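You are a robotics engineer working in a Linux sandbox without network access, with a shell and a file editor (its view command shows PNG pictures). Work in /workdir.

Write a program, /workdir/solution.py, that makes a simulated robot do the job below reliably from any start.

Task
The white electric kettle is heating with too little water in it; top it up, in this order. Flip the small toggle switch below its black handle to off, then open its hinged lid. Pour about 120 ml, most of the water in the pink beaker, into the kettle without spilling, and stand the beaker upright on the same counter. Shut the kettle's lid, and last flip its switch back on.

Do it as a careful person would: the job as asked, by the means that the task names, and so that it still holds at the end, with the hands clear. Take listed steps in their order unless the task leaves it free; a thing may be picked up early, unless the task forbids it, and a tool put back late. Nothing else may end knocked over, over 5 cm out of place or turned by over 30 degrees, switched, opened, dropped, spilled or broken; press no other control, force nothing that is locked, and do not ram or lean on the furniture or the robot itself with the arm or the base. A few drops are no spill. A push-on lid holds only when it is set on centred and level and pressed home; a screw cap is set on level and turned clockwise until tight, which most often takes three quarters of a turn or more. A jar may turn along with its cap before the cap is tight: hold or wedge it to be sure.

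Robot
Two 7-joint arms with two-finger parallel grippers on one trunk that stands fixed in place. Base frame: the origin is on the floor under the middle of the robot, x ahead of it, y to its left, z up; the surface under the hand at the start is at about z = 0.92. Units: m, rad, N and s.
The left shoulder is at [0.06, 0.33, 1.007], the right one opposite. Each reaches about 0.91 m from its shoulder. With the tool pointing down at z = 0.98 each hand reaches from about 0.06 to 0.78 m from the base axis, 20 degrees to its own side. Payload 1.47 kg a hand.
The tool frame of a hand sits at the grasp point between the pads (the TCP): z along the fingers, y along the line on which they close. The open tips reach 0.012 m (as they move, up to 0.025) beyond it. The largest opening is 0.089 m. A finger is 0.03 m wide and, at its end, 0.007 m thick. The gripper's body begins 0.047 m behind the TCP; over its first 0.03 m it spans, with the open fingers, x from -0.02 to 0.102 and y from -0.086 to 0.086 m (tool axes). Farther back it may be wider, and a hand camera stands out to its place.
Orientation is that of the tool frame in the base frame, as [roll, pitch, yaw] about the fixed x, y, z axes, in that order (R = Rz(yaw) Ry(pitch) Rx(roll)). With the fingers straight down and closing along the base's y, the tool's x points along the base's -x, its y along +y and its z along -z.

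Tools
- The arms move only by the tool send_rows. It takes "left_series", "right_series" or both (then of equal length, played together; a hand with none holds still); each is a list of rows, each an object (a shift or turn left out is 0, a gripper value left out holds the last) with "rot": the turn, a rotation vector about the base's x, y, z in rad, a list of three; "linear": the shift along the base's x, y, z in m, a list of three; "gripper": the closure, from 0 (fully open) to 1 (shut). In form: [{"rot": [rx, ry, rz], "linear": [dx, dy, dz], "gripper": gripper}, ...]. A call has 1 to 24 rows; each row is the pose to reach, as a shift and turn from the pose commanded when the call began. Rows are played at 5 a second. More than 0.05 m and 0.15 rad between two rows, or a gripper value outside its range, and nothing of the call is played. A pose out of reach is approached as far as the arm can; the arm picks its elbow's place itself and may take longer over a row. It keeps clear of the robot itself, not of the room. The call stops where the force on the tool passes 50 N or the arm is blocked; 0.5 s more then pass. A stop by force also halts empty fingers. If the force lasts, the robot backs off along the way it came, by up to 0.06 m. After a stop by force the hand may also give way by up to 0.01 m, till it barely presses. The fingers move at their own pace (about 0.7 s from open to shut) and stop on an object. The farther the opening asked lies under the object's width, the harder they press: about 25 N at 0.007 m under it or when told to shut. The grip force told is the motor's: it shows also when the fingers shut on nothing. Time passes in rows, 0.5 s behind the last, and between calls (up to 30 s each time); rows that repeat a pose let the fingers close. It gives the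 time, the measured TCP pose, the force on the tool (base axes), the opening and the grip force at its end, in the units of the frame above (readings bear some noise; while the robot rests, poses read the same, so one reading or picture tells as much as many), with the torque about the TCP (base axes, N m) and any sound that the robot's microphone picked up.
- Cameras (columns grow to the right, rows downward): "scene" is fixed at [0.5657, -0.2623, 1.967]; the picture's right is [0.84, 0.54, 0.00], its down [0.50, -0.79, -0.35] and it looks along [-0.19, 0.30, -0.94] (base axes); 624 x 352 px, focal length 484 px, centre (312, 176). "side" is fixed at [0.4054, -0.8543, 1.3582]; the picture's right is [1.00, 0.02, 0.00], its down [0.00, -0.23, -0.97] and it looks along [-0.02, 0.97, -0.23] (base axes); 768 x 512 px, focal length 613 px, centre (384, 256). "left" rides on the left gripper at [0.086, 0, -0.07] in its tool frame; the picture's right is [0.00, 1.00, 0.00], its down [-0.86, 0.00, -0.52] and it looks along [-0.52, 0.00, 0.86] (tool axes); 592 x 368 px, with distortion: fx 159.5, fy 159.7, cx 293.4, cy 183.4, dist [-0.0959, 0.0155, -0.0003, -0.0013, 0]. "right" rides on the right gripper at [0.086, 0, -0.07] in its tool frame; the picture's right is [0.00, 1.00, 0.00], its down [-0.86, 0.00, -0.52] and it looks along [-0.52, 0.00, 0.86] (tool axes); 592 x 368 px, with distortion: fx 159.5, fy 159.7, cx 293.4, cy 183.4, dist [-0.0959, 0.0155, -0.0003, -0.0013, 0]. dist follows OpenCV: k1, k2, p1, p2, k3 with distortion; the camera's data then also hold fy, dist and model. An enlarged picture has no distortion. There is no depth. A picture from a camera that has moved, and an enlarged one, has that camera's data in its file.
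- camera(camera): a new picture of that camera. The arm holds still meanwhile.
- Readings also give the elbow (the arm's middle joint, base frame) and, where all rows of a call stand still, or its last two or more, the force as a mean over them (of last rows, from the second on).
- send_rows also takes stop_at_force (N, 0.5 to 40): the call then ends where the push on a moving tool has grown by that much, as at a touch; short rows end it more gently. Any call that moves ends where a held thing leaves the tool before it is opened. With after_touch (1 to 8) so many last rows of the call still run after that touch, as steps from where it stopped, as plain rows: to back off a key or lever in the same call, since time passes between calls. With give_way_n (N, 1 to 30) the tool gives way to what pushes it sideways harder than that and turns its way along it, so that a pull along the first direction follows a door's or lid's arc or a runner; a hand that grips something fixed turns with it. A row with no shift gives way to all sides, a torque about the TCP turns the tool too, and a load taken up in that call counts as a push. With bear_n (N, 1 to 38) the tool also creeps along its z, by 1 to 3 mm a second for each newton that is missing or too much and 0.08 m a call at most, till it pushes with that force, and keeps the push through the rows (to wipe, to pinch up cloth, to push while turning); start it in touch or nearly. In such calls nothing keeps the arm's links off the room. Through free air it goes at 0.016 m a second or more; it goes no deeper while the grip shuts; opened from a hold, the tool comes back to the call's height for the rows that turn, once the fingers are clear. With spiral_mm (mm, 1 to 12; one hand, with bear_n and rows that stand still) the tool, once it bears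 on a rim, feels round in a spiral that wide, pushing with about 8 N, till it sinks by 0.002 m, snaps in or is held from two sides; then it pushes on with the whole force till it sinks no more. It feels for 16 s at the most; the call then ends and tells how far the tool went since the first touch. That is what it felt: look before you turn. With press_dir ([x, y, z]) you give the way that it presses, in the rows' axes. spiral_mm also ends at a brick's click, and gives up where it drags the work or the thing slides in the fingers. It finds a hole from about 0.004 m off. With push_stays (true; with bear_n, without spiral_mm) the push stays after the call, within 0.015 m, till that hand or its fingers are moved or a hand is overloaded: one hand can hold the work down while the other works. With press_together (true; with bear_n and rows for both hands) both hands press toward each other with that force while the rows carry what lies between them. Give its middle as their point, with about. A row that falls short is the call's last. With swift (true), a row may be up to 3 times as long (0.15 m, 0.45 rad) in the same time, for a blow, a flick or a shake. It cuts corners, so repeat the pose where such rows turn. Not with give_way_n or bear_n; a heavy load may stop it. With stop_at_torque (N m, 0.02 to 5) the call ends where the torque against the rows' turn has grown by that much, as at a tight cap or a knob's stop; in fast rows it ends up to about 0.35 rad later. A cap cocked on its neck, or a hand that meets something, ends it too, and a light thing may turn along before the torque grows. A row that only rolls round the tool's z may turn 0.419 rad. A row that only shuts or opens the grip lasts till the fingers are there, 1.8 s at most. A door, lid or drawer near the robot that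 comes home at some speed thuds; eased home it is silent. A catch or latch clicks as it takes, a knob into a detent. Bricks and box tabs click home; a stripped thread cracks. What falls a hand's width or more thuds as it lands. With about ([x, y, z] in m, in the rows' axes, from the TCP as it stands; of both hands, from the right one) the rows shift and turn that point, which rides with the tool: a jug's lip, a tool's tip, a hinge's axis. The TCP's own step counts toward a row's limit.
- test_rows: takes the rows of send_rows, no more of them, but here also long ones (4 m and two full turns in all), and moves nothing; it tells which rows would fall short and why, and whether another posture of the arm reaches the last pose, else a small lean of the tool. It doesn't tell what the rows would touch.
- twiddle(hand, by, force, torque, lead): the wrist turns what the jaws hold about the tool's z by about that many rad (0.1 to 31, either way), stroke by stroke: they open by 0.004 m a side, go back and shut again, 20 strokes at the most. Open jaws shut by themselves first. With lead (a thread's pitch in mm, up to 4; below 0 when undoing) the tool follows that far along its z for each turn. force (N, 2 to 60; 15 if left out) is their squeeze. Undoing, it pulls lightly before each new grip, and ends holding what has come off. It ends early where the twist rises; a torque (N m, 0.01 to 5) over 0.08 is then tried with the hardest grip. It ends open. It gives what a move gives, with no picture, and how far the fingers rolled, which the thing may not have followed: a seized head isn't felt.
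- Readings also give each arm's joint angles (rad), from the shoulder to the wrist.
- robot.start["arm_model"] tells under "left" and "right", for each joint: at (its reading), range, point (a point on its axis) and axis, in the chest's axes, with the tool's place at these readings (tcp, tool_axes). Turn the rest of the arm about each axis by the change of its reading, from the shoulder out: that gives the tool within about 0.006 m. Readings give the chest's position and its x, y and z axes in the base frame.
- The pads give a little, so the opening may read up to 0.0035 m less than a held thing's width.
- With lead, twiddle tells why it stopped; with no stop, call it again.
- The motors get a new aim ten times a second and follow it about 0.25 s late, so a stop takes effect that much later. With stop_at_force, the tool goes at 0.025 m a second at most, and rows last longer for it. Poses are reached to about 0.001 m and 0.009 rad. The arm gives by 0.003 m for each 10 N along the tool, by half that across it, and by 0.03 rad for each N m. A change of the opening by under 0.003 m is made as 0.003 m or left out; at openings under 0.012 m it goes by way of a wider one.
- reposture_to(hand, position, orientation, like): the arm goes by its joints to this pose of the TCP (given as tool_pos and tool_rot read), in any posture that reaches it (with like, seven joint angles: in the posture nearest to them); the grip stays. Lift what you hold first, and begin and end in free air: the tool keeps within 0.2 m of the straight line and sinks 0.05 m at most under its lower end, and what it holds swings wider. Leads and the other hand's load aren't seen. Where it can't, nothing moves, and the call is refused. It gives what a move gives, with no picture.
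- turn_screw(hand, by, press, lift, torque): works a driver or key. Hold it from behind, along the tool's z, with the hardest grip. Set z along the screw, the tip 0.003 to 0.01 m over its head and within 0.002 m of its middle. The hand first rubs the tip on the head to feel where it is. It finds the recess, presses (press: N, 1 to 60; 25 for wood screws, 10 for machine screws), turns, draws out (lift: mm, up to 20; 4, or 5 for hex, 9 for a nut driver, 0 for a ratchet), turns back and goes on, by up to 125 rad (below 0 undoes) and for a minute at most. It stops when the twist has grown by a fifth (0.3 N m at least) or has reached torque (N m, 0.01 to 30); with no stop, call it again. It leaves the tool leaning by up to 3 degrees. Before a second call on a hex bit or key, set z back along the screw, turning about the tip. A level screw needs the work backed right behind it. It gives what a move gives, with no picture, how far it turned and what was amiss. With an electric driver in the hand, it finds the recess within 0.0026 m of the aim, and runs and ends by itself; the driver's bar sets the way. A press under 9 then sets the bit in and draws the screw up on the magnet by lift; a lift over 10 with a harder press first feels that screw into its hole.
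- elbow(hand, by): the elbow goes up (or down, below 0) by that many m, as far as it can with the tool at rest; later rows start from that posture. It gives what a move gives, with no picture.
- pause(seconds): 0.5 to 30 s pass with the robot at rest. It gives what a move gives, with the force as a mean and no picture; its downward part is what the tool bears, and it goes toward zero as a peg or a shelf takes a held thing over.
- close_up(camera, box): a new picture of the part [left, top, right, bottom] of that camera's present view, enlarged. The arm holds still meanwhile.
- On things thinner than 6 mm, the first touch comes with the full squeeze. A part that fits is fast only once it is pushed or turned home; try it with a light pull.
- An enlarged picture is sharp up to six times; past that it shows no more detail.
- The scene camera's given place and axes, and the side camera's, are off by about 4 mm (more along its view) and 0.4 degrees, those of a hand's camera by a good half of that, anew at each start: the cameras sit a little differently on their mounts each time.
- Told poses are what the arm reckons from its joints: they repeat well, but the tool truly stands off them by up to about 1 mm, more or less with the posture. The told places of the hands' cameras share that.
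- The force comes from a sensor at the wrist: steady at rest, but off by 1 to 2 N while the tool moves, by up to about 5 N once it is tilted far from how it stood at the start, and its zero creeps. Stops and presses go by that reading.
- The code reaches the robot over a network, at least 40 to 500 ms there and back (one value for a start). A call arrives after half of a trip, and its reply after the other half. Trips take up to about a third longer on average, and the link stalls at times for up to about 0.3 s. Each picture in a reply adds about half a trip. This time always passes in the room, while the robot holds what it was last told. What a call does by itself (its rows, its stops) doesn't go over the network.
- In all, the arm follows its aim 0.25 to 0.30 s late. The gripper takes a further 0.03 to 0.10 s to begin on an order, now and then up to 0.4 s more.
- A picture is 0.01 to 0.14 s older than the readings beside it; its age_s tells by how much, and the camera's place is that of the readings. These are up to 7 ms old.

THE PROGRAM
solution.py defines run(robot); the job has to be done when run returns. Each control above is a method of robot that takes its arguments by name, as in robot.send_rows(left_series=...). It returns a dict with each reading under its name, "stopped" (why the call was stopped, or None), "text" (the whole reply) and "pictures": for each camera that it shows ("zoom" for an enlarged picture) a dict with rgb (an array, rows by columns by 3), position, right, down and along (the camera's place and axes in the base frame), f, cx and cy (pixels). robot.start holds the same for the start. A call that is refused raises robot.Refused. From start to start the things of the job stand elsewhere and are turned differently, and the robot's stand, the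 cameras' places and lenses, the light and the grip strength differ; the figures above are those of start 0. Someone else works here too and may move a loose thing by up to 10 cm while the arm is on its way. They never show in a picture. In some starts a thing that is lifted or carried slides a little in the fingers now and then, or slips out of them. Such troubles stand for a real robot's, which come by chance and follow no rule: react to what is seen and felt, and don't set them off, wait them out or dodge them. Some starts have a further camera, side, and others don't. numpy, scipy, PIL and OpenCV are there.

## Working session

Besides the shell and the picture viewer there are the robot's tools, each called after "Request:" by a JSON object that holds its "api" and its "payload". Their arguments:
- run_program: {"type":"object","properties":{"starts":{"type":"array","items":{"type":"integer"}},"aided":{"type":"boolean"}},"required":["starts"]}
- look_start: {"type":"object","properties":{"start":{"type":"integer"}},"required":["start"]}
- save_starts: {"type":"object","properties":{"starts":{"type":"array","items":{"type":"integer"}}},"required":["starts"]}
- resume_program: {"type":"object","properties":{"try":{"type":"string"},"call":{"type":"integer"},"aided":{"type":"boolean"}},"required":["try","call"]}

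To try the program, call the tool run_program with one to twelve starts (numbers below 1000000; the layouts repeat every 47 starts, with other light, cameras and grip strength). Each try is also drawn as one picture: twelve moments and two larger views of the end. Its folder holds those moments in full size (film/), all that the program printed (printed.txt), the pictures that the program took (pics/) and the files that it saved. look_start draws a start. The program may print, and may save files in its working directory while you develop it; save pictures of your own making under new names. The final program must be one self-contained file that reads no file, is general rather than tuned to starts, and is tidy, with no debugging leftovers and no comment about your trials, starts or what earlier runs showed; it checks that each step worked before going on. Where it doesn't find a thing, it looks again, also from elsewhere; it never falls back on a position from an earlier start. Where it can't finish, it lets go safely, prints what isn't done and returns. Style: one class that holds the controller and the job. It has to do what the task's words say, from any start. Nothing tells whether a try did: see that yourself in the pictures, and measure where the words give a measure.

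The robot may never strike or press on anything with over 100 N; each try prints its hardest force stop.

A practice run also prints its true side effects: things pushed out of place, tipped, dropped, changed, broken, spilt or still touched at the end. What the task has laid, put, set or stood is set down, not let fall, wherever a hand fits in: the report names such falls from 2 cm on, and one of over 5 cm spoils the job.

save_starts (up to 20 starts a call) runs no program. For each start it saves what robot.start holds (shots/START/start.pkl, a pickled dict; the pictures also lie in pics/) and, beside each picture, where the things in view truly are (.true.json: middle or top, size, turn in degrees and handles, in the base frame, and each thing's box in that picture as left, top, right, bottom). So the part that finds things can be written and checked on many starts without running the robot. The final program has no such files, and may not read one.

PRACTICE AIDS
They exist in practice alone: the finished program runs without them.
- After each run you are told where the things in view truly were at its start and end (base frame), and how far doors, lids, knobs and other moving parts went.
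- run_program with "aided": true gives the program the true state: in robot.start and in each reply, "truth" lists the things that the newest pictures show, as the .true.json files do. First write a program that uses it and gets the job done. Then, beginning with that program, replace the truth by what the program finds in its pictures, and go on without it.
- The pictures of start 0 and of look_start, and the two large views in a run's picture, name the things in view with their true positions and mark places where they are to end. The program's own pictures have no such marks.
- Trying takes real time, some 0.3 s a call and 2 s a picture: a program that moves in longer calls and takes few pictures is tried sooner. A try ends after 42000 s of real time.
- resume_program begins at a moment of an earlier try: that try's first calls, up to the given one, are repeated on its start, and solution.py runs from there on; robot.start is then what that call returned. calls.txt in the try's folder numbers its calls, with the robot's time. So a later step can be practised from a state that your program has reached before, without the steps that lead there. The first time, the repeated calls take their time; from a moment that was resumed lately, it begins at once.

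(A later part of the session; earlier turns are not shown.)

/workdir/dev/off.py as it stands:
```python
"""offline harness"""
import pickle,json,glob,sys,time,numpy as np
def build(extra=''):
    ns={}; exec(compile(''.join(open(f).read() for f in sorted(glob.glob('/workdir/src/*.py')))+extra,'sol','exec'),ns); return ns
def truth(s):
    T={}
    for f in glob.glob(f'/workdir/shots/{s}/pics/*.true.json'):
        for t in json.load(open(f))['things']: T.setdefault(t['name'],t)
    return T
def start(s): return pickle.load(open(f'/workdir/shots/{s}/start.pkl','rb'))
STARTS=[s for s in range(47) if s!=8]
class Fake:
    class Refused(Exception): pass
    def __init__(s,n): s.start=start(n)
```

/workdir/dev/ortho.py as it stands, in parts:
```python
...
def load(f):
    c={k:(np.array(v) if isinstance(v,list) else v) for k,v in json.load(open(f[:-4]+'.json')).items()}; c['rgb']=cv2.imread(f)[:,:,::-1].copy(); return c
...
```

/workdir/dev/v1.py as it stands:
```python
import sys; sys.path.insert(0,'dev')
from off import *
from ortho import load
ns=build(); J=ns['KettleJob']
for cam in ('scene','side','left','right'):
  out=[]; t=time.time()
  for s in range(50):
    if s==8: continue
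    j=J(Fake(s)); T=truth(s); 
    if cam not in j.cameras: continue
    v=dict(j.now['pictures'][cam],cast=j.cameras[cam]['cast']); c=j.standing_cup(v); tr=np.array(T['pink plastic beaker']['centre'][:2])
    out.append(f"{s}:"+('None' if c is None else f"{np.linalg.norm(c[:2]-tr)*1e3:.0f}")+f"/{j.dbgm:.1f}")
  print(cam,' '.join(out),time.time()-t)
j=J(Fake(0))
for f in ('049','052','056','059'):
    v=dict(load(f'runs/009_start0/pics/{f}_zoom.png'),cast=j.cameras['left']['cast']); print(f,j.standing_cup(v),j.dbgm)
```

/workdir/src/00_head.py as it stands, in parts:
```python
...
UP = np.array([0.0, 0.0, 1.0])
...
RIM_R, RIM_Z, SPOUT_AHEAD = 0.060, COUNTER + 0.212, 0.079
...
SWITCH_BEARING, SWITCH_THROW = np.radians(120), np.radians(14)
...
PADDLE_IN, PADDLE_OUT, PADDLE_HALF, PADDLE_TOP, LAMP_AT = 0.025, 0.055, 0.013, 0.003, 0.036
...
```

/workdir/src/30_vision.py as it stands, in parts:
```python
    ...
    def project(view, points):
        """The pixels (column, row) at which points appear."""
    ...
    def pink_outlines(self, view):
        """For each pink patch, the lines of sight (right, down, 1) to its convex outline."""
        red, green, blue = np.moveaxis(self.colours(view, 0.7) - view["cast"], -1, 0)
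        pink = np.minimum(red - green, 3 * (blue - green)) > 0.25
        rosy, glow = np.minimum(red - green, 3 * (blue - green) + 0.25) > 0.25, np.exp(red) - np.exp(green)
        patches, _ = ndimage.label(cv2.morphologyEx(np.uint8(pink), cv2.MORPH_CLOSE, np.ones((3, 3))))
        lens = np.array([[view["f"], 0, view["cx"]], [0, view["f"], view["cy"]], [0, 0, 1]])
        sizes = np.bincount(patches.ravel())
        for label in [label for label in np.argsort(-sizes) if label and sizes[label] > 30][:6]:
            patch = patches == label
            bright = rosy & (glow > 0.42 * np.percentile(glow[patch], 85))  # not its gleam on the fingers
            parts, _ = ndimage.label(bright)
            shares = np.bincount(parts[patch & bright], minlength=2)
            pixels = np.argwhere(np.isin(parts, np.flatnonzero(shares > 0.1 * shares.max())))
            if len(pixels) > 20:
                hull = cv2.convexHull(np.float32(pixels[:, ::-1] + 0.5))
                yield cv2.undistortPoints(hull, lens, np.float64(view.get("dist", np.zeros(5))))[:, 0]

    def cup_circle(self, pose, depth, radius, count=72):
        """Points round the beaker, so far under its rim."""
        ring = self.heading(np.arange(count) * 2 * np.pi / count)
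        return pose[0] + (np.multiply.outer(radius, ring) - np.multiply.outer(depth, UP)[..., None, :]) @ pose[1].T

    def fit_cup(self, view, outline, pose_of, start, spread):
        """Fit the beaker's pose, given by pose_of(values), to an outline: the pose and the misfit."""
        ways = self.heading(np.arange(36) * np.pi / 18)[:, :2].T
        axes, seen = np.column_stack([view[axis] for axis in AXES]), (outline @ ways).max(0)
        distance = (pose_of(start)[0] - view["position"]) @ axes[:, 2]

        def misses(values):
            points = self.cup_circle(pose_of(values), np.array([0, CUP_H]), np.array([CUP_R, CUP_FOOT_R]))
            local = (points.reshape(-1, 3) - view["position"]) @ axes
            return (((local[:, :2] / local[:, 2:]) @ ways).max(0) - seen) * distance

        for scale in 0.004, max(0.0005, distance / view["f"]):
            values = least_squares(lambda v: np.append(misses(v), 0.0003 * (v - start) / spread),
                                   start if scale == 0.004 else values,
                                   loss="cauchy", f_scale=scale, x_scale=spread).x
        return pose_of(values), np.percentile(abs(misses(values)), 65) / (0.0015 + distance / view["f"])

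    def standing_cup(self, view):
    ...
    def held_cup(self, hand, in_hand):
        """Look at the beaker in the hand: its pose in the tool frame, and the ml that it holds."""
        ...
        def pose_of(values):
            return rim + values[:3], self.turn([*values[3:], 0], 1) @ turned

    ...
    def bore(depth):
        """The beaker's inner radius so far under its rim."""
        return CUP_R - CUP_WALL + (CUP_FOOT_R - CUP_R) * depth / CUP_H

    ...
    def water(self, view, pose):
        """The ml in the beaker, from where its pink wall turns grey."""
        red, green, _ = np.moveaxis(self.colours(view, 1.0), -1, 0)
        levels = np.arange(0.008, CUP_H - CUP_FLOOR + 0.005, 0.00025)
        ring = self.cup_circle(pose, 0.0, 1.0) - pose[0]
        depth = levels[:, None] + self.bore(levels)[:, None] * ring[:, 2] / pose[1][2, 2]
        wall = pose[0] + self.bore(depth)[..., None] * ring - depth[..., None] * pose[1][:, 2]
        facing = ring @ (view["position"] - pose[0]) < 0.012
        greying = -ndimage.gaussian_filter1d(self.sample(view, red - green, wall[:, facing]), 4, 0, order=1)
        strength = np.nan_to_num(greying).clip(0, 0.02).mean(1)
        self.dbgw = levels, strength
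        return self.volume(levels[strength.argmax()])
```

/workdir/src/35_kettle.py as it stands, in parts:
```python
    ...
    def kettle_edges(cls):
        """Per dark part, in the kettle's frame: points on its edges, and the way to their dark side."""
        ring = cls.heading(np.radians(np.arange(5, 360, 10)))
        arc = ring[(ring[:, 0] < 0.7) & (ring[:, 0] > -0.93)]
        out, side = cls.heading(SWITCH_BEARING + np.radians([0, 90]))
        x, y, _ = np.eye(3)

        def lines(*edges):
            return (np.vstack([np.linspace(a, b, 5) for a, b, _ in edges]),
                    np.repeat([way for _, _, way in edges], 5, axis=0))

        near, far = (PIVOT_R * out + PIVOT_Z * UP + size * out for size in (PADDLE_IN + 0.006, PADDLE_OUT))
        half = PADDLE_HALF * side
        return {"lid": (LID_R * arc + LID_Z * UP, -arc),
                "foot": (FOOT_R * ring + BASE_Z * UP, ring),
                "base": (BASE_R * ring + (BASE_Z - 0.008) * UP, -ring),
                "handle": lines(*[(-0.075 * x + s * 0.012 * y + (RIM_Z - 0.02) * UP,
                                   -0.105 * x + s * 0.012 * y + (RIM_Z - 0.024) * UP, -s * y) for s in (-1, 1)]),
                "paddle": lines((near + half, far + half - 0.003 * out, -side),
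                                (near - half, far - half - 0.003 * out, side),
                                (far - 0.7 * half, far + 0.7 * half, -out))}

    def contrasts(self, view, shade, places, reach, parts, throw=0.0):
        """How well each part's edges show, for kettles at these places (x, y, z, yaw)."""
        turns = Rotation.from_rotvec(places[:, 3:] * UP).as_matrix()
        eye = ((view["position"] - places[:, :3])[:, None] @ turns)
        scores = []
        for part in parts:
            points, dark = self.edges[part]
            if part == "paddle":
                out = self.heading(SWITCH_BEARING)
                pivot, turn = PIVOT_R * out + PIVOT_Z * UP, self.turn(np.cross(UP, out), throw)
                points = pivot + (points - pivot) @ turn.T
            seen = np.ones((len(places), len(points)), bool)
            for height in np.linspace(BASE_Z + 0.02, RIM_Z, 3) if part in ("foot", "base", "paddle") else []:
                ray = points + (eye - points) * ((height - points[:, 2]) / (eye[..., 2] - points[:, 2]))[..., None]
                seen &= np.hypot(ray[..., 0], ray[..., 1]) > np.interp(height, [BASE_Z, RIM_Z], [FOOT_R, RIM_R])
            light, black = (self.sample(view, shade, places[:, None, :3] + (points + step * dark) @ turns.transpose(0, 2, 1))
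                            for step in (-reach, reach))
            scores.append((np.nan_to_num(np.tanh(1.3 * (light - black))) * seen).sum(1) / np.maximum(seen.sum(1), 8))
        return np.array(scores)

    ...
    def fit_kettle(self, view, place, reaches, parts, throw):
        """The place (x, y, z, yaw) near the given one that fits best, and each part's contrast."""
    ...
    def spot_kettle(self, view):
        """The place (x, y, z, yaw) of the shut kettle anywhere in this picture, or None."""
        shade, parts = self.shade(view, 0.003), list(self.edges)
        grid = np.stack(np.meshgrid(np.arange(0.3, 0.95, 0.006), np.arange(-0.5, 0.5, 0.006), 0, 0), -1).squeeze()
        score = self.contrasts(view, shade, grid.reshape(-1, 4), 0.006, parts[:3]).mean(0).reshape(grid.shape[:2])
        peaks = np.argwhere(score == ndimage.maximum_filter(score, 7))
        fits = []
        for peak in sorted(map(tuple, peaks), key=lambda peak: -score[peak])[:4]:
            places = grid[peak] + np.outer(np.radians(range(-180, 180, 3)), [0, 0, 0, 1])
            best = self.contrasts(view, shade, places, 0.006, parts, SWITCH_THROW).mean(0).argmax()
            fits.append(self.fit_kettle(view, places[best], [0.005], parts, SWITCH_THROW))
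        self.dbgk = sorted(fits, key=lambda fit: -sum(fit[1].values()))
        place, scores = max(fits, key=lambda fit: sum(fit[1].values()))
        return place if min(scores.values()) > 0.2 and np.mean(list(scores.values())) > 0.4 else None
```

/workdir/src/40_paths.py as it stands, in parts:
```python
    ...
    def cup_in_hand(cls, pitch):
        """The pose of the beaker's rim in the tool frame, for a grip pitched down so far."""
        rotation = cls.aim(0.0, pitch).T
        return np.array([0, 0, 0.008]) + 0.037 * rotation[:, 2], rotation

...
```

View /workdir/dev/m.png

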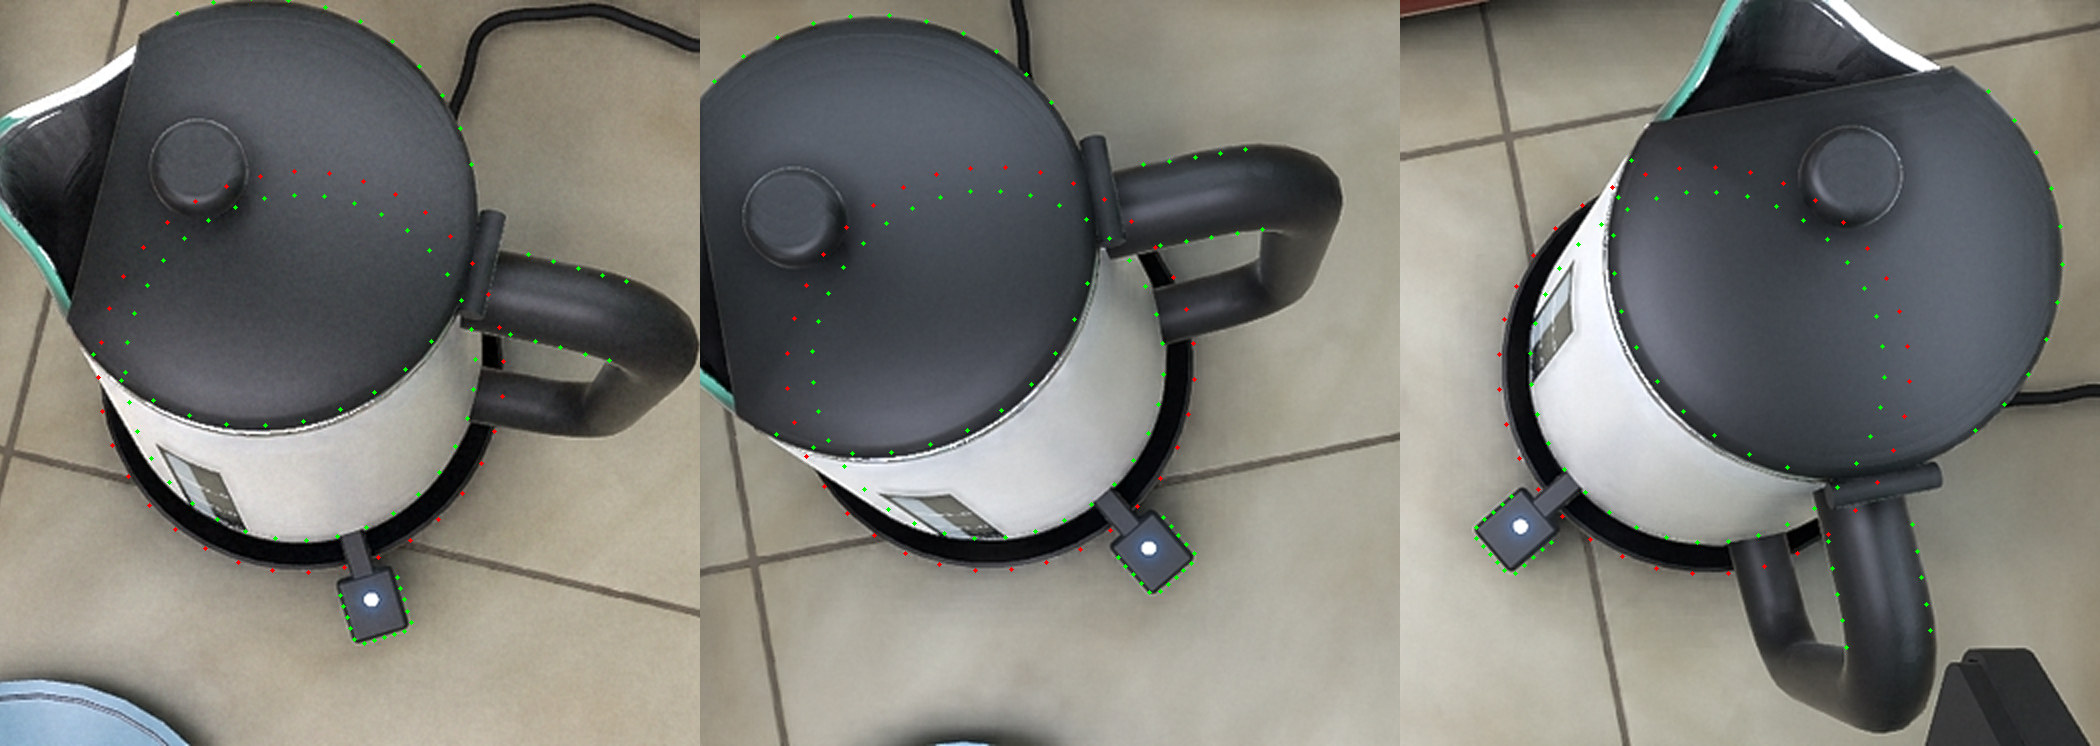

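```bash
cd /workdir; sed -i 's/"base": (BASE_R \* ring + (BASE_Z - 0.008) \* UP, -ring)/"base": ((BASE_R - 0.0015) * ring + (BASE_Z - 0.008) * UP, -ring)/; s/"lid": (LID_R \* arc + LID_Z \* UP, -arc)/"lid": (LID_R * arc + (LID_Z - 0.001) * UP, -arc)/' src/35_kettle.py; cat > dev/v4.py <<'E'
import sys; sys.path.insert(0,'dev')
from off import *
ns=build(); J=ns['KettleJob']; np.set_printoptions(suppress=True,linewidth=160)
for cam in sys.argv[1:]:
  out=[]; t=time.time(); good=[]; second=[]; errs=[]
  for s in range(50):
    if s==8: continue
    j=J(Fake(s)); T=truth(s); 
    if cam not in j.cameras: continue
    v=j.now['pictures'][cam]; p=j.spot_kettle(v); k=T['electric kettle']['centre']; p0=np.array([k[0],k[1]+.031,0,np.pi/2])
    q,sc=j.dbgk[0]; e=(q-p0)*[1e3,1e3,1e3,57.3]
    if p is None or np.abs(e).max()>16: print(cam,s,p is None,e.round(),np.round(list(sc.values()),2))
    else: good.append(list(sc.values())); errs.append(e)
    second+=[list(c.values()) for q,c in j.dbgk if np.linalg.norm(q[:2]-p0[:2])>.025]
  good=np.array(good); second=np.array(second)
  if len(good): print(cam,len(good),'min',good.min(0).round(2),'mean min',good.mean(1).min().round(2),'err',np.abs(errs).max(0).round(),np.std(errs,0).round(1),'wrong: mean',second.mean(1).max().round(2),'min',second.min(1).max().round(2),round(time.time()-t))
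E
python dev/v4.py scene right
```

```text
scene 1 False [ 4. -1. -1. 61.] [0.54 0.84 0.78 0.24 0.28]
scene 4 True [  -4.   -6.    2. -115.] [ 0.72  0.85  0.72 -0.02  0.71]
scene 6 True [   4.   -5.   -2. -139.] [ 0.74  0.82  0.59 -0.03  0.63]
scene 7 True [ 5.  1.  1. 61.] [0.57 0.84 0.68 0.14 0.27]
scene 10 True [   4.    1.    0. -136.] [ 0.77  0.82  0.61 -0.    0.78]
scene 11 True [ 1. -6.  1. 56.] [0.6  0.84 0.7  0.18 0.76]
scene 13 True [ 6. -6. -1. 63.] [0.73 0.87 0.71 0.07 0.64]
scene 14 True [  -5.   -3.    2. -142.] [ 0.8   0.82  0.64 -0.07  0.75]
scene 17 True [  -7.   -0.    2. -131.] [0.78 0.84 0.7  0.05 0.64]
scene 19 True [  -3.   -3.    2. -106.] [ 0.7   0.85  0.76 -0.01  0.79]
scene 20 True [12. -5. -0. 65.] [ 0.65  0.83  0.67 -0.06  0.7 ]
scene 22 True [ 0. -1.  1.  0.] [0.71 0.77 0.59 0.7  0.19]
scene 24 True [  -3.    3.    0. -131.] [0.7  0.83 0.68 0.02 0.31]
scene 25 False [-4.  0.  0. 58.] [0.65 0.87 0.79 0.29 0.83]
scene 32 True [ 2. -8.  2. 55.] [0.58 0.85 0.75 0.13 0.74]
scene 42 True [   8.    5.   -1. -133.] [0.76 0.8  0.64 0.   0.58]
scene 44 True [-6. -1. -2. 57.] [0.66 0.9  0.71 0.13 0.73]
scene 45 True [-7.  3.  1.  0.] [0.64 0.8  0.66 0.61 0.19]
scene 47 True [  -2.   -5.   -1. -134.] [ 0.71  0.76  0.54 -0.03  0.71]
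scene 30 min [0.36 0.57 0.46 0.21 0.23] mean min 0.54 err [14. 14.  4.  1.] [5.  4.9 1.2 0.7] wrong: mean 0.31 min 0.14 31
right 2 True [ 0.  2.  1. -8.] [0.12 0.8  0.45 0.3  0.26]
right 3 True [ 4.  8. -0. -8.] [-0.02  0.57  0.27  0.21  0.41]
right 4 True [ 3. -2. -9. -2.] [0.32 0.6  0.31 0.4  0.2 ]
right 5 True [ 8. 10. -2. -9.] [0.17 0.74 0.5  0.41 0.3 ]
right 6 True [ 2. -2. -2. -0.] [0.21 0.65 0.53 0.32 0.13]
right 7 True [ 1.  0. -1. -1.] [0.24 0.75 0.45 0.38 0.18]
right 9 True [  1.   3.  -1. -86.] [0.17 0.81 0.32 0.42 0.35]
right 11 True [-3. -2. -3. -1.] [0.16 0.6  0.45 0.33 0.16]
right 13 True [ 2.  4. -2.  0.] [0.24 0.7  0.5  0.35 0.2 ]
right 15 True [ 5. -3. -1. -8.] [0.1  0.6  0.26 0.31 0.28]
right 16 True [ -0.   0.  -4. -88.] [0.13 0.73 0.4  0.44 0.37]
right 19 True [ 1. -1. -8. -1.] [0.22 0.74 0.46 0.32 0.23]
right 20 True [ 4.  3. -5. -0.] [0.24 0.71 0.42 0.29 0.22]
right 21 True [ 0.  2. -3. -6.] [0.15 0.8  0.43 0.33 0.15]
right 22 True [  12.   10.   -7. -188.] [ 0.19  0.58  0.29  0.33 -0.02]
right 24 True [ 13.  -0.  -1. -10.] [0.03 0.55 0.27 0.41 0.39]
right 25 True [  7.  -3.  -4. -90.] [0.24 0.67 0.36 0.4  0.26]
right 26 True [ 5. -3. -2.  0.] [0.38 0.71 0.45 0.39 0.2 ]
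right 27 True [ 2.  3. -2. -1.] [0.29 0.63 0.35 0.36 0.19]
right 28 True [ 6. -2. -2.  2.] [0.25 0.59 0.32 0.31 0.06]
right 29 False [  3.   2.  -2. -88.] [0.23 0.78 0.34 0.42 0.32]
right 30 True [ -4.   4.  -2. -99.] [0.08 0.77 0.4  0.4  0.3 ]
right 33 True [ 0.  1. -2. 80.] [0.26 0.71 0.51 0.03 0.51]
right 34 True [ 0. -1. -2. -8.] [0.12 0.72 0.44 0.35 0.15]
right 35 True [ 4.  2. -5. -1.] [0.33 0.69 0.45 0.32 0.19]
right 36 True [ 2. 10.  2. -9.] [0.07 0.61 0.4  0.43 0.3 ]
right 37 True [ 2. -1. -3. 81.] [0.15 0.63 0.46 0.02 0.44]
right 38 True [ 6. -0. -1. 80.] [0.22 0.71 0.51 0.   0.46]
right 39 True [-2.  2.  0. -2.] [0.25 0.61 0.34 0.3  0.09]
right 41 True [3. 3. 1. 2.] [0.41 0.63 0.32 0.32 0.07]
right 45 True [   4.   -1.    0. -103.] [0.16 0.73 0.47 0.36 0.2 ]
right 46 True [ 2. -0. -4. 80.] [0.21 0.73 0.5  0.04 0.52]
right 48 True [ -0.   4.  -2. -82.] [0.2  0.58 0.37 0.41 0.35]
right 49 True [ 1. -2. -2. -1.] [0.2  0.68 0.43 0.31 0.18]
right 15 min [0.25 0.64 0.36 0.32 0.21] mean min 0.41 err [9. 4. 8. 2.] [2.9 1.8 2.3 0.7] wrong: mean 0.28 min 0.12 31
```

```bash
cd /workdir; python - <<'E'
f='/workdir/src/35_kettle.py'
s=open(f).read()
s=s.replace('''.sum(1) / np.maximum(seen.sum(1), 8))''','''.sum(1) / np.maximum(seen.sum(1), 15))''')
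s=s.replace('''                "handle": lines(*[(-0.075 * x + s * 0.012 * y + (RIM_Z - 0.02) * UP,
                                   -0.105 * x + s * 0.012 * y + (RIM_Z - 0.024) * UP, -s * y) for s in (-1, 1)]),
''','''                "handle": lines(*[(a + s * 0.012 * y, b + s * 0.012 * y, -s * y)
                                  for a, b in zip(handle, handle[1:]) for s in (-1, 1)]),
''')
s=s.replace('''        half = PADDLE_HALF * side
''','''        half = PADDLE_HALF * side
        handle = np.array([(-0.075, 0, -0.02), (-0.105, 0, -0.024), (-0.122, 0, -0.05)]) + RIM_Z * UP
''')
s=s.replace('''        for peak in sorted(map(tuple, peaks), key=lambda peak: -score[peak])[:4]:
            places = grid[peak] + np.outer(np.radians(range(-180, 180, 3)), [0, 0, 0, 1])
            best = self.contrasts(view, shade, places, 0.006, parts, SWITCH_THROW).mean(0).argmax()
''','''        for peak in sorted(map(tuple, peaks), key=lambda peak: -score[peak])[:3]:
            place, _ = self.fit_kettle(view, grid[peak], [0.005], parts[:3], SWITCH_THROW)
            places = place + np.outer(np.radians(range(0, 360, 2)), [0, 0, 0, 1])
            best = self.contrasts(view, shade, places, 0.005, parts[3:], SWITCH_THROW).min(0).argmax()
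''')
s=s.replace("min(scores.values()) > 0.2 and np.mean(list(scores.values())) > 0.4","min(scores.values()) > 0.12 and np.mean(list(scores.values())) > 0.36")
open(f,'w').write(s)
E
python dev/v4.py scene right left side
```

```text
scene 49 min [0.37 0.57 0.47 0.26 0.19] mean min 0.52 err [14. 12.  5.  2.] [5.2 4.4 1.6 0.7] wrong: mean 0.29 min 0.14 32
right 3 True [ 6.  8. -5. 12.] [ 0.1   0.58  0.24 -0.02  0.4 ]
right 4 True [ 1. -2. -8. -0.] [0.32 0.59 0.3  0.27 0.22]
right 6 True [ 2. -3. -1.  0.] [0.21 0.64 0.53 0.27 0.14]
right 9 False [  0.   3.  -1. -86.] [0.17 0.8  0.32 0.43 0.35]
right 11 True [-4. -3. -2. -0.] [0.15 0.6  0.44 0.28 0.16]
right 15 True [ 9. -5. -7.  7.] [0.24 0.6  0.26 0.07 0.28]
right 16 False [  1.   0.  -4. -88.] [0.13 0.74 0.39 0.44 0.37]
right 20 False [  5.   2.  -5. 257.] [0.15 0.7  0.44 0.35 0.26]
right 22 True [ 14.  13. -10.  10.] [0.16 0.54 0.29 0.18 0.34]
right 24 True [ 12.  -2.  -0. -10.] [0.02 0.56 0.28 0.23 0.37]
right 25 False [  8.  -2.  -5. -87.] [0.23 0.66 0.38 0.41 0.27]
right 27 True [ 2.  3. -2. -1.] [0.29 0.64 0.34 0.26 0.18]
right 28 True [12. -1. -5.  7.] [0.26 0.67 0.27 0.12 0.24]
right 29 False [  3.   1.  -2. -88.] [0.25 0.79 0.31 0.38 0.32]
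right 30 True [ -4.   4.  -2. 260.] [0.08 0.76 0.4  0.38 0.3 ]
right 36 True [  2.   8.  -1. 118.] [0.09 0.64 0.42 0.39 0.07]
right 37 True [ 5.  1. -6.  8.] [0.17 0.65 0.45 0.11 0.17]
right 39 True [ 3.  3. -4.  7.] [0.31 0.62 0.33 0.17 0.13]
right 40 False [  8.  -4.  -2. 260.] [0.18 0.78 0.34 0.33 0.43]
right 41 True [ 8.  4. -2.  7.] [0.41 0.66 0.31 0.13 0.22]
right 42 False [  7.  -3.  -4. 267.] [0.25 0.76 0.37 0.33 0.34]
right 45 False [  3.  -0.   0. 257.] [0.15 0.73 0.48 0.37 0.22]
right 48 False [ -0.   4.  -1. -82.] [0.19 0.59 0.37 0.4  0.36]
right 49 True [-1. -2. -1. -1.] [0.18 0.68 0.44 0.24 0.18]
right 25 min [0.19 0.65 0.41 0.22 0.17] mean min 0.36 err [6. 7. 7. 2.] [2.3 2.4 2.3 0.7] wrong: mean 0.26 min 0.13 33
left 9 True [-2.  2. -1. -1.] [0.32 0.65 0.44 0.14 0.22]
left 16 True [ 1. -2. -0. -0.] [0.31 0.69 0.43 0.16 0.19]
left 18 True [-1.  7. -3.  1.] [0.43 0.78 0.55 0.07 0.41]
left 39 True [ 0. -1.  2. -1.] [0.34 0.66 0.43 0.14 0.21]
left 42 True [ -1.   3.   0. -55.] [0.39 0.76 0.48 0.19 0.1 ]
left 43 False [ 3. -2.  2. 34.] [0.24 0.76 0.46 0.12 0.35]
left 44 True [ -5.   2.   1. -52.] [0.3  0.79 0.49 0.19 0.07]
left 42 min [0.31 0.66 0.42 0.13 0.19] mean min 0.37 err [7. 6. 6. 2.] [2.9 2.6 2.1 0.6] wrong: mean 0.3 min 0.27 36
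side 0 True [ 4.  3.  0. -1.] [0.23 0.28 0.16 0.38 0.07]
side 2 True [-3. -1.  0.  0.] [0.31 0.14 0.06 0.5  0.24]
side 3 True [-5.  3. -2. 34.] [0.22 0.26 0.11 0.26 0.18]
side 4 True [ 9.  3. -0.  0.] [0.32 0.47 0.21 0.46 0.14]
side 5 True [-0.  6.  0. -4.] [0.36 0.4  0.17 0.13 0.39]
side 6 True [  9. -10.  -2.  -5.] [0.06 0.78 0.42 0.24 0.33]
side 7 True [-3.  6.  2. -3.] [0.22 0.46 0.24 0.35 0.08]
side 9 True [-1. 12. -1.  3.] [0.36 0.14 0.05 0.23 0.41]
side 10 True [-0.  4.  1.  1.] [0.44 0.15 0.07 0.02 0.43]
side 11 True [ 6.  6. -1.  5.] [0.25 0.13 0.08 0.2  0.35]
side 12 True [-4. 17.  2.  3.] [0.42 0.13 0.07 0.29 0.37]
side 13 True [ 4.  2. -1. -0.] [0.28 0.42 0.18 0.56 0.12]
side 14 True [ 3.  6. -1. -1.] [0.22 0.36 0.22 0.4  0.05]
side 15 True [-459. -357.   -2.   25.] [0.21 0.12 0.12 0.65 0.13]
side 16 True [ -1.  12.   1. 200.] [0.18 0.56 0.32 0.05 0.54]
side 17 True [ 3.  8. -0. -0.] [0.32 0.43 0.2  0.46 0.08]
side 18 True [-2. -3. -2. -1.] [0.39 0.18 0.11 0.59 0.33]
side 19 True [ 4. 11. -3. 38.] [0.21 0.43 0.19 0.17 0.42]
side 20 True [-2. 23.  2.  9.] [0.25 0.12 0.03 0.28 0.24]
side 22 True [ 1.  9.  1. -1.] [0.4  0.18 0.08 0.05 0.39]
side 23 True [ 0. -4. -2. -6.] [0.36 0.29 0.12 0.07 0.35]
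side 24 True [ 3. -5. -0. -4.] [0.18 0.64 0.28 0.19 0.37]
side 25 True [ 2.  2. -2.  0.] [0.37 0.16 0.08 0.53 0.33]
side 26 True [ 4. 13. -2.  1.] [0.27 0.3  0.16 0.41 0.1 ]
side 28 True [-0. 22. -2. 38.] [0.22 0.22 0.12 0.12 0.26]
side 29 True [ 3. 15. -1. 31.] [0.26 0.35 0.11 0.14 0.17]
side 30 True [ 7.  9.  0. -1.] [0.2  0.3  0.05 0.44 0.08]
side 31 True [-2. 16. -1. 35.] [0.32 0.54 0.26 0.1  0.19]
side 32 True [ 1. 18. -0.  0.] [0.26 0.43 0.18 0.45 0.09]
side 33 True [  1. -11.  -2.  -5.] [0.39 0.37 0.18 0.08 0.35]
side 35 True [ 2. 16.  0. 32.] [0.27 0.52 0.27 0.18 0.23]
side 36 True [ 1.  5. -2. -2.] [0.19 0.33 0.23 0.36 0.07]
side 37 True [  43. -170.   -1.  167.] [0.24 0.   0.26 0.63 0.13]
side 38 True [-1.  7.  0. -2.] [0.2  0.47 0.29 0.39 0.07]
side 39 True [11. 16.  1.  1.] [0.21 0.26 0.19 0.38 0.03]
side 41 True [ -3.   3.   0. -10.] [0.   0.37 0.22 0.1  0.38]
side 42 True [ 8. 16.  0. -7.] [0.29 0.4  0.32 0.15 0.32]
side 43 True [ 1. 21.  0.  1.] [0.27 0.25 0.14 0.42 0.09]
side 44 True [-3.  4. -0.  1.] [0.25 0.14 0.15 0.47 0.13]
side 45 True [ 0.  1.  2. 34.] [0.18 0.3  0.12 0.13 0.37]
side 46 True [ 4. -4.  1. -3.] [0.44 0.24 0.1  0.06 0.4 ]
side 47 True [-2.  7.  1. 36.] [0.1  0.36 0.16 0.25 0.4 ]
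side 48 True [ 5.  5. -2. -0.] [0.36 0.1  0.12 0.56 0.3 ]
side 49 True [ 12. -13.  -1.  -6.] [0.11 0.72 0.22 0.17 0.3 ]
side 5 min [0.16 0.38 0.2  0.24 0.26] mean min 0.37 err [10. 14.  4.  4.] [ 3.9 10.1  1.2  1.8] wrong: mean 0.29 min 0.13 40
```

```bash
cd /workdir; python - <<'E'
f='/workdir/src/30_vision.py'
s=open(f).read()
s=s.replace('''        rosy, glow = np.minimum(red - green, 3 * (blue - green) + 0.25) > 0.25, np.exp(red) - np.exp(green)
''','''        rosy = (red - green > 0.25) & (blue > green)
''')
s=s.replace('''bright = rosy & (glow > 0.42 * np.percentile(glow[patch], 85))  # not its gleam on the fingers''','''bright = rosy & (red > np.percentile(red[patch], 85) - 0.75)  # not its gleam on the fingers''')
s=s.replace('''            parts, _ = ndimage.label(bright)
''','''            parts, _ = ndimage.label(bright, np.ones((3, 3)))
''')
open(f,'w').write(s)
E
python dev/v1.py | cut -c1-700
cat > dev/v5.py <<'E'
import sys; sys.path.insert(0,'dev')
from off import *
from ortho import load
import cv2
from scipy.spatial.transform import Rotation
ns=build(); J=ns['KettleJob']; np.set_printoptions(suppress=True,linewidth=160); j=J(Fake(0)); ims=[]
import matplotlib
for f in sys.argv[1:]:
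    v=dict(load(f),cast=j.cameras['left']['cast']); c=j.cameras['left']
    A=np.column_stack([v[a] for a in('right','down','along')]); B=np.column_stack([c[a] for a in('right','down','along')])
    R=Rotation.from_matrix(A@np.linalg.inv(B)).as_matrix(); p=v['position']-R@c['position']
    j.now['left_tool_pos']=p; j.now['left_tool_rot']=Rotation.from_matrix(R).as_euler('xyz'); j.look=lambda *a:v
    ih0=j.cup_in_hand(np.radians(25)); ih,ml=j.held_cup('left',ih0); lv,st=j.dbgw
    pose=(p+R@ih[0],R@ih[1]); print(f[-25:],((ih[0]-ih0[0])@ih0[1]*1e3).round(1),np.degrees(pose[1][:2,2]).round(1),'misfit',round(j.dbgm,2),'ml',round(ml,1),'level',lv[st.argmax()],st.max().round(4), [(round(lv[i],4),round(float(st[i]),4)) for i in range(1,len(lv)-1) if st[i]>=max(st[i-1],st[i+1]) and st[i]>.3*st.max()])
    im=cv2.resize(v['rgb'][:,:,::-1],None,fx=2,fy=2,interpolation=cv2.INTER_CUBIC); d=np.array([0,0,lv[st.argmax()],.092])
    for q in j.project(v,j.cup_circle(pose,d,np.array([.036,*j.bore(d[1:])])).reshape(-1,3)): cv2.circle(im,(int(q[0]*2),int(q[1]*2)),1,(0,255,0),-1)
    ims.append(im[130:,280:920])
cv2.imwrite('dev/m.png',np.hstack(ims))
E
sed -i '/import matplotlib/d' dev/v5.py; python dev/v5.py runs/009_start0/pics/{059,067}_zoom.png runs/010_start0/pics/098_zoom.png
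```

```text
scene 0:None/1.2 1:4/0.3 2:17/1.0 3:1/0.5 4:None/2.4 5:None/1.2 6:3/0.2 7:None/1.5 9:12/0.8 10:7/0.5 11:None/1.5 12:13/0.8 13:6/0.6 14:10/0.4 15:None/1.0 16:3/0.5 17:None/1.8 18:10/0.5 19:None/1.1 20:None/2.4 21:None/1.0 22:4/0.8 23:7/0.9 24:None/2.6 25:None/1.8 26:3/0.2 27:None/1.3 28:9/0.7 29:7/0.8 30:3/0.4 31:1/0.8 32:10/0.9 33:23/0.8 34:None/1.3 35:None/1.6 36:6/0.4 37:None/1.1 38:None/1.7 39:6/0.8 40:5/0.2 41:None/1.1 42:None/1.2 43:None/3.6 44:None/1.2 45:9/0.2 46:3/0.5 47:4/0.5 48:11/0.2 49:5/0.5 4.016988515853882
side 0:3/0.2 1:2/0.2 2:6/0.3 3:4/0.3 4:6/0.2 5:7/0.2 6:5/0.3 7:4/0.2 9:1/0.3 10:10/0.4 11:7/0.1 12:6/0.2 13:1/0.3 14:5/0.2 15:2/0.2 16:2/0.2 17:3/0.3 18:4/0.2 19:4/0.3 20:4/0.3 21:2/0.2 22:4/0.4 23:2/0.3 24:3/0.1 25:2/0.2 26:3/0.2 27:5/0.2 28:11/0.3 29:5/0.1 30:3/0.2 31:2/0.3 32:6/0.1 33:3/0.1 34:1/0.2 35:2/0.2 36:2/0.3 37:6/0.2 38:2/0.3 39:9/0.2 40:6/0.2 41:4/0.2 42:1/0.1 43:9/0.2 44:8/0.3 45:4/0.3 46:2/0.2 47:2/0.2 48:6/0.3 49:5/0.3 3.247967481613159
left 0:5/0.3 1:4/0.3 2:2/0.3 3:5/0.3 4:3/0.4 5:5/0.2 6:5/0.2 7:1/0.4 9:4/0.3 10:5/0.4 11:1/0.1 12:4/0.2 13:1/0.3 14:4/0.5 15:5/0.3 16:2/0.2 17:5/0.1 18:9/0.3 19:4/0.2 20:5/0.2 21:5/0.2 22:6/0.3 23:1/0.3 24:1/0.2 25:5/0.3 26:3/0.2 27:4/0.5 28:1/0.3 29:5/0.3 30:1/0.4 31:2/0.2 32:1/0.2 33:4/0.3 34:7/0.3 35:3/0.2 36:3/0.2 37:8/0.1 38:6/0.3 39:9/0.4 40:5/0.2 41:3/0.4 42:9/0.5 43:8/0.2 44:3/0.4 45:2/0.3 46:2/0.2 47:6/0.4 48:6/0.2 49:3/0.2 3.1859781742095947
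right 0:2/0.1 1:2/0.2 2:2/0.2 3:2/0.2 4:2/0.3 5:8/0.4 6:5/0.2 7:1/0.2 9:4/0.2 10:2/0.2 11:3/0.3 12:3/0.1 13:3/0.2 14:5/0.1 15:7/0.3 16:2/0.2 17:7/0.6 18:4/0.3 19:1/0.3 20:5/0.3 21:1/0.2 22:4/0.2 23:2/0.2 24:5/0.3 25:8/0.3 26:5/0.1 27:3/0.3 28:8/1.0 29:2/0.2 30:5/0.2 31:3/0.2 32:1/0.2 33:4/0.4 34:3/0.4 35:5/0.2 36:5/0.2 37:2/0.2 38:6/0.3 39:3/0.2 40:5/0.2 41:7/0.3 42:3/0.2 43:6/0.3 44:4/0.1 45:0/0.2 46:1/0.2 47:2/0.2 48:3/0.2 49:3/0.3 3.941197395324707
049 [ 0.36271262 -0.22347408  0.        ] 0.2793055520506366
052 [ 0.36244466 -0.22308931  0.        ] 0.28108493475439394
056 [ 0.3619808 -0.223564   0.       ] 0.2817743186346878
059 [ 0.36154076 -0.22376305  0.        ] 0.2837806502372404
_start0/pics/059_zoom.png [ 2.4 -2.1 -6.1] [ 0.2 -0.5] misfit 0.05 ml 154.5 level 0.03100000000000002 0.02 [(np.float64(0.031), 0.02), (np.float64(0.0313), 0.02), (np.float64(0.0315), 0.02), (np.float64(0.0318), 0.02), (np.float64(0.032), 0.02)]
_start0/pics/067_zoom.png [ 4.3 -2.1 -5. ] [ 0.5 -2.1] misfit 0.05 ml 151.6 level 0.03200000000000002 0.0199 [(np.float64(0.032), 0.0199)]
_start0/pics/098_zoom.png [ 4.3 -2.1 -5.1] [ 0.6 -1.6] misfit 0.07 ml 69.2 level 0.06150000000000005 0.0195 [(np.float64(0.0615), 0.0195)]
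```

View /workdir/dev/m.png

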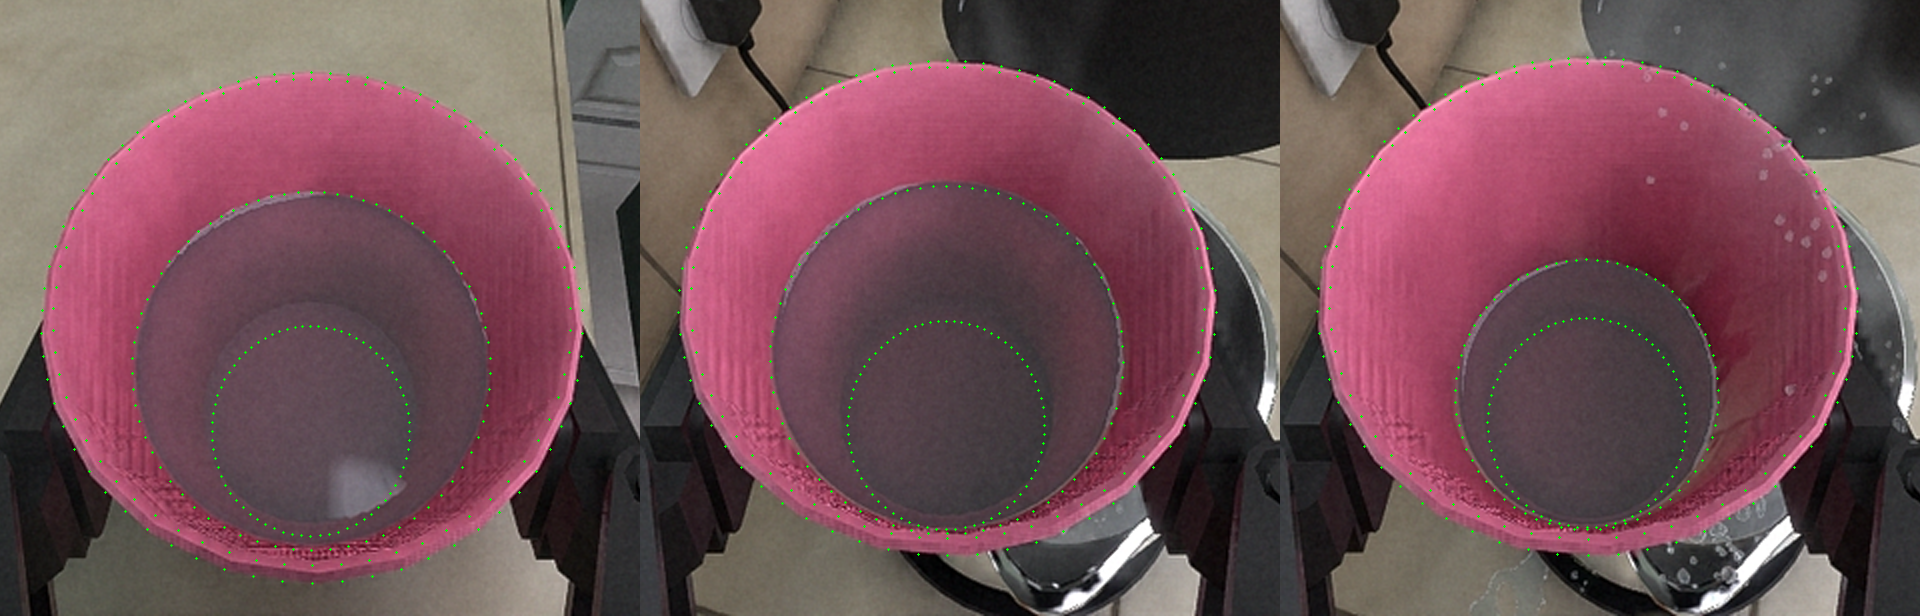

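```bash
cd /workdir; python - <<'E'
f='/workdir/src/30_vision.py'
s=open(f).read()
s=s.replace('''        for scale in 0.004, max(0.0005, distance / view["f"]):
            values = least_squares(lambda v: np.append(misses(v), 0.0003 * (v - start) / spread),
                                   start if scale == 0.004 else values,
                                   loss="cauchy", f_scale=scale, x_scale=spread).x
        return pose_of(values), np.percentile(abs(misses(values)), 65) / (0.0015 + distance / view["f"])
''','''        values, pixel = start, abs(distance) / view["f"]
        for scale in 0.004, max(0.0005, pixel):
            values = least_squares(lambda v: np.append(misses(v), 2 * pixel * (v - start) / spread), values,
                                   loss=lambda z: self.tolerant(z, len(start)), f_scale=scale, x_scale=spread).x
        return pose_of(values), np.percentile(abs(misses(values)), 65) / (0.0015 + pixel)
''')
s=s.replace('''            values = least_squares(lambda v: np.append(misses(v), 2 * pixel * (v - start) / spread), values,
                                   loss=lambda z: self.tolerant(z, len(start)), f_scale=scale, x_scale=spread).x
''','''            values = least_squares(lambda v: np.append(scale * np.arctan(misses(v) / scale),
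                                                       2 * pixel * (v - start) / spread), values, x_scale=spread).x
''')
s=s.replace("np.nan_to_num(greying).clip(0, 0.02).mean(1)","np.nan_to_num(greying).clip(0).mean(1)")
open(f,'w').write(s)
E
python dev/v1.py | cut -c1-600; python dev/v5.py runs/009_start0/pics/{059,067}_zoom.png runs/010_start0/pics/098_zoom.png
```

```text
scene 0:2/0.3 1:3/0.1 2:8/0.3 3:3/0.2 4:8/0.6 5:7/0.3 6:3/0.1 7:6/0.5 9:9/0.3 10:8/0.2 11:2/1.0 12:9/0.3 13:8/0.2 14:9/0.2 15:9/0.3 16:4/0.2 17:6/0.5 18:8/0.2 19:5/0.4 20:14/0.6 21:6/0.3 22:1/0.3 23:5/0.3 24:6/0.8 25:None/1.1 26:3/0.1 27:3/0.4 28:2/0.3 29:8/0.2 30:2/0.1 31:5/0.3 32:6/0.3 33:15/0.3 34:10/0.4 35:11/0.4 36:6/0.2 37:3/0.4 38:11/0.9 39:3/0.3 40:5/0.1 41:6/0.4 42:12/0.4 43:None/1.4 44:5/0.4 45:9/0.2 46:4/0.2 47:3/0.2 48:11/0.1 49:3/0.2 3.8556551933288574
side 0:6/0.1 1:2/0.2 2:3/0.2 3:5/0.2 4:7/0.1 5:12/0.1 6:2/0.2 7:4/0.2 9:7/0.2 10:2/0.3 11:7/0.1 12:7/0.2 13:5/0.2 14:5/0.2 15:4/0.2 16:2/0.1 17:3/0.2 18:3/0.2 19:5/0.3 20:4/0.2 21:2/0.2 22:11/0.3 23:4/0.3 24:5/0.1 25:2/0.2 26:4/0.2 27:5/0.2 28:9/0.2 29:4/0.1 30:3/0.1 31:3/0.2 32:6/0.1 33:2/0.1 34:2/0.2 35:4/0.2 36:4/0.3 37:3/0.1 38:4/0.2 39:8/0.1 40:4/0.2 41:7/0.2 42:1/0.1 43:10/0.2 44:4/0.2 45:5/0.2 46:4/0.2 47:3/0.2 48:6/0.2 49:7/0.2 3.5481672286987305
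left 0:6/0.2 1:1/0.2 2:4/0.2 3:6/0.3 4:2/0.4 5:3/0.1 6:4/0.1 7:3/0.3 9:3/0.2 10:7/0.3 11:0/0.1 12:4/0.1 13:3/0.2 14:9/0.3 15:2/0.2 16:3/0.2 17:6/0.1 18:8/0.3 19:3/0.1 20:7/0.2 21:5/0.1 22:2/0.2 23:2/0.2 24:1/0.2 25:1/0.2 26:1/0.1 27:6/0.4 28:4/0.3 29:4/0.2 30:4/0.2 31:2/0.2 32:1/0.2 33:6/0.2 34:5/0.2 35:1/0.2 36:4/0.2 37:9/0.1 38:5/0.2 39:5/0.3 40:4/0.1 41:5/0.3 42:8/0.3 43:5/0.2 44:8/0.3 45:3/0.2 46:2/0.2 47:2/0.3 48:6/0.2 49:4/0.2 3.238485336303711
right 0:2/0.1 1:3/0.1 2:2/0.1 3:2/0.2 4:4/0.2 5:8/0.3 6:4/0.1 7:1/0.2 9:2/0.1 10:3/0.2 11:5/0.2 12:3/0.1 13:2/0.1 14:5/0.1 15:4/0.2 16:3/0.1 17:3/0.3 18:2/0.2 19:3/0.1 20:6/0.2 21:1/0.1 22:4/0.2 23:2/0.1 24:3/0.2 25:3/0.2 26:4/0.1 27:4/0.2 28:4/0.3 29:2/0.1 30:6/0.1 31:1/0.1 32:1/0.1 33:3/0.2 34:1/0.3 35:4/0.1 36:5/0.2 37:2/0.1 38:5/0.2 39:4/0.1 40:5/0.1 41:4/0.2 42:2/0.1 43:3/0.2 44:5/0.1 45:1/0.2 46:1/0.1 47:0/0.1 48:2/0.1 49:2/0.2 3.5636849403381348
049 [ 0.36264221 -0.22312938  0.        ] 0.29618986304641903
052 [ 0.36239141 -0.22276672  0.        ] 0.2978816934192061
056 [ 0.36197887 -0.22355659  0.        ] 0.29466398202871913
059 [ 0.36154027 -0.22375605  0.        ] 0.2848584785273002
_start0/pics/059_zoom.png [ 2.4 -2.1 -6.1] [ 0.2 -0.5] misfit 0.05 ml 153.8 level 0.03125000000000002 0.0332 [(np.float64(0.0313), 0.0332)]
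_start0/pics/067_zoom.png [ 4.3 -2.1 -5. ] [ 0.4 -2. ] misfit 0.06 ml 153.8 level 0.03125000000000002 0.0341 [(np.float64(0.0313), 0.0341)]
_start0/pics/098_zoom.png [ 4.3 -2.1 -5.1] [ 0.6 -1.5] misfit 0.07 ml 68.4 level 0.06175000000000005 0.037 [(np.float64(0.0618), 0.037)]
```

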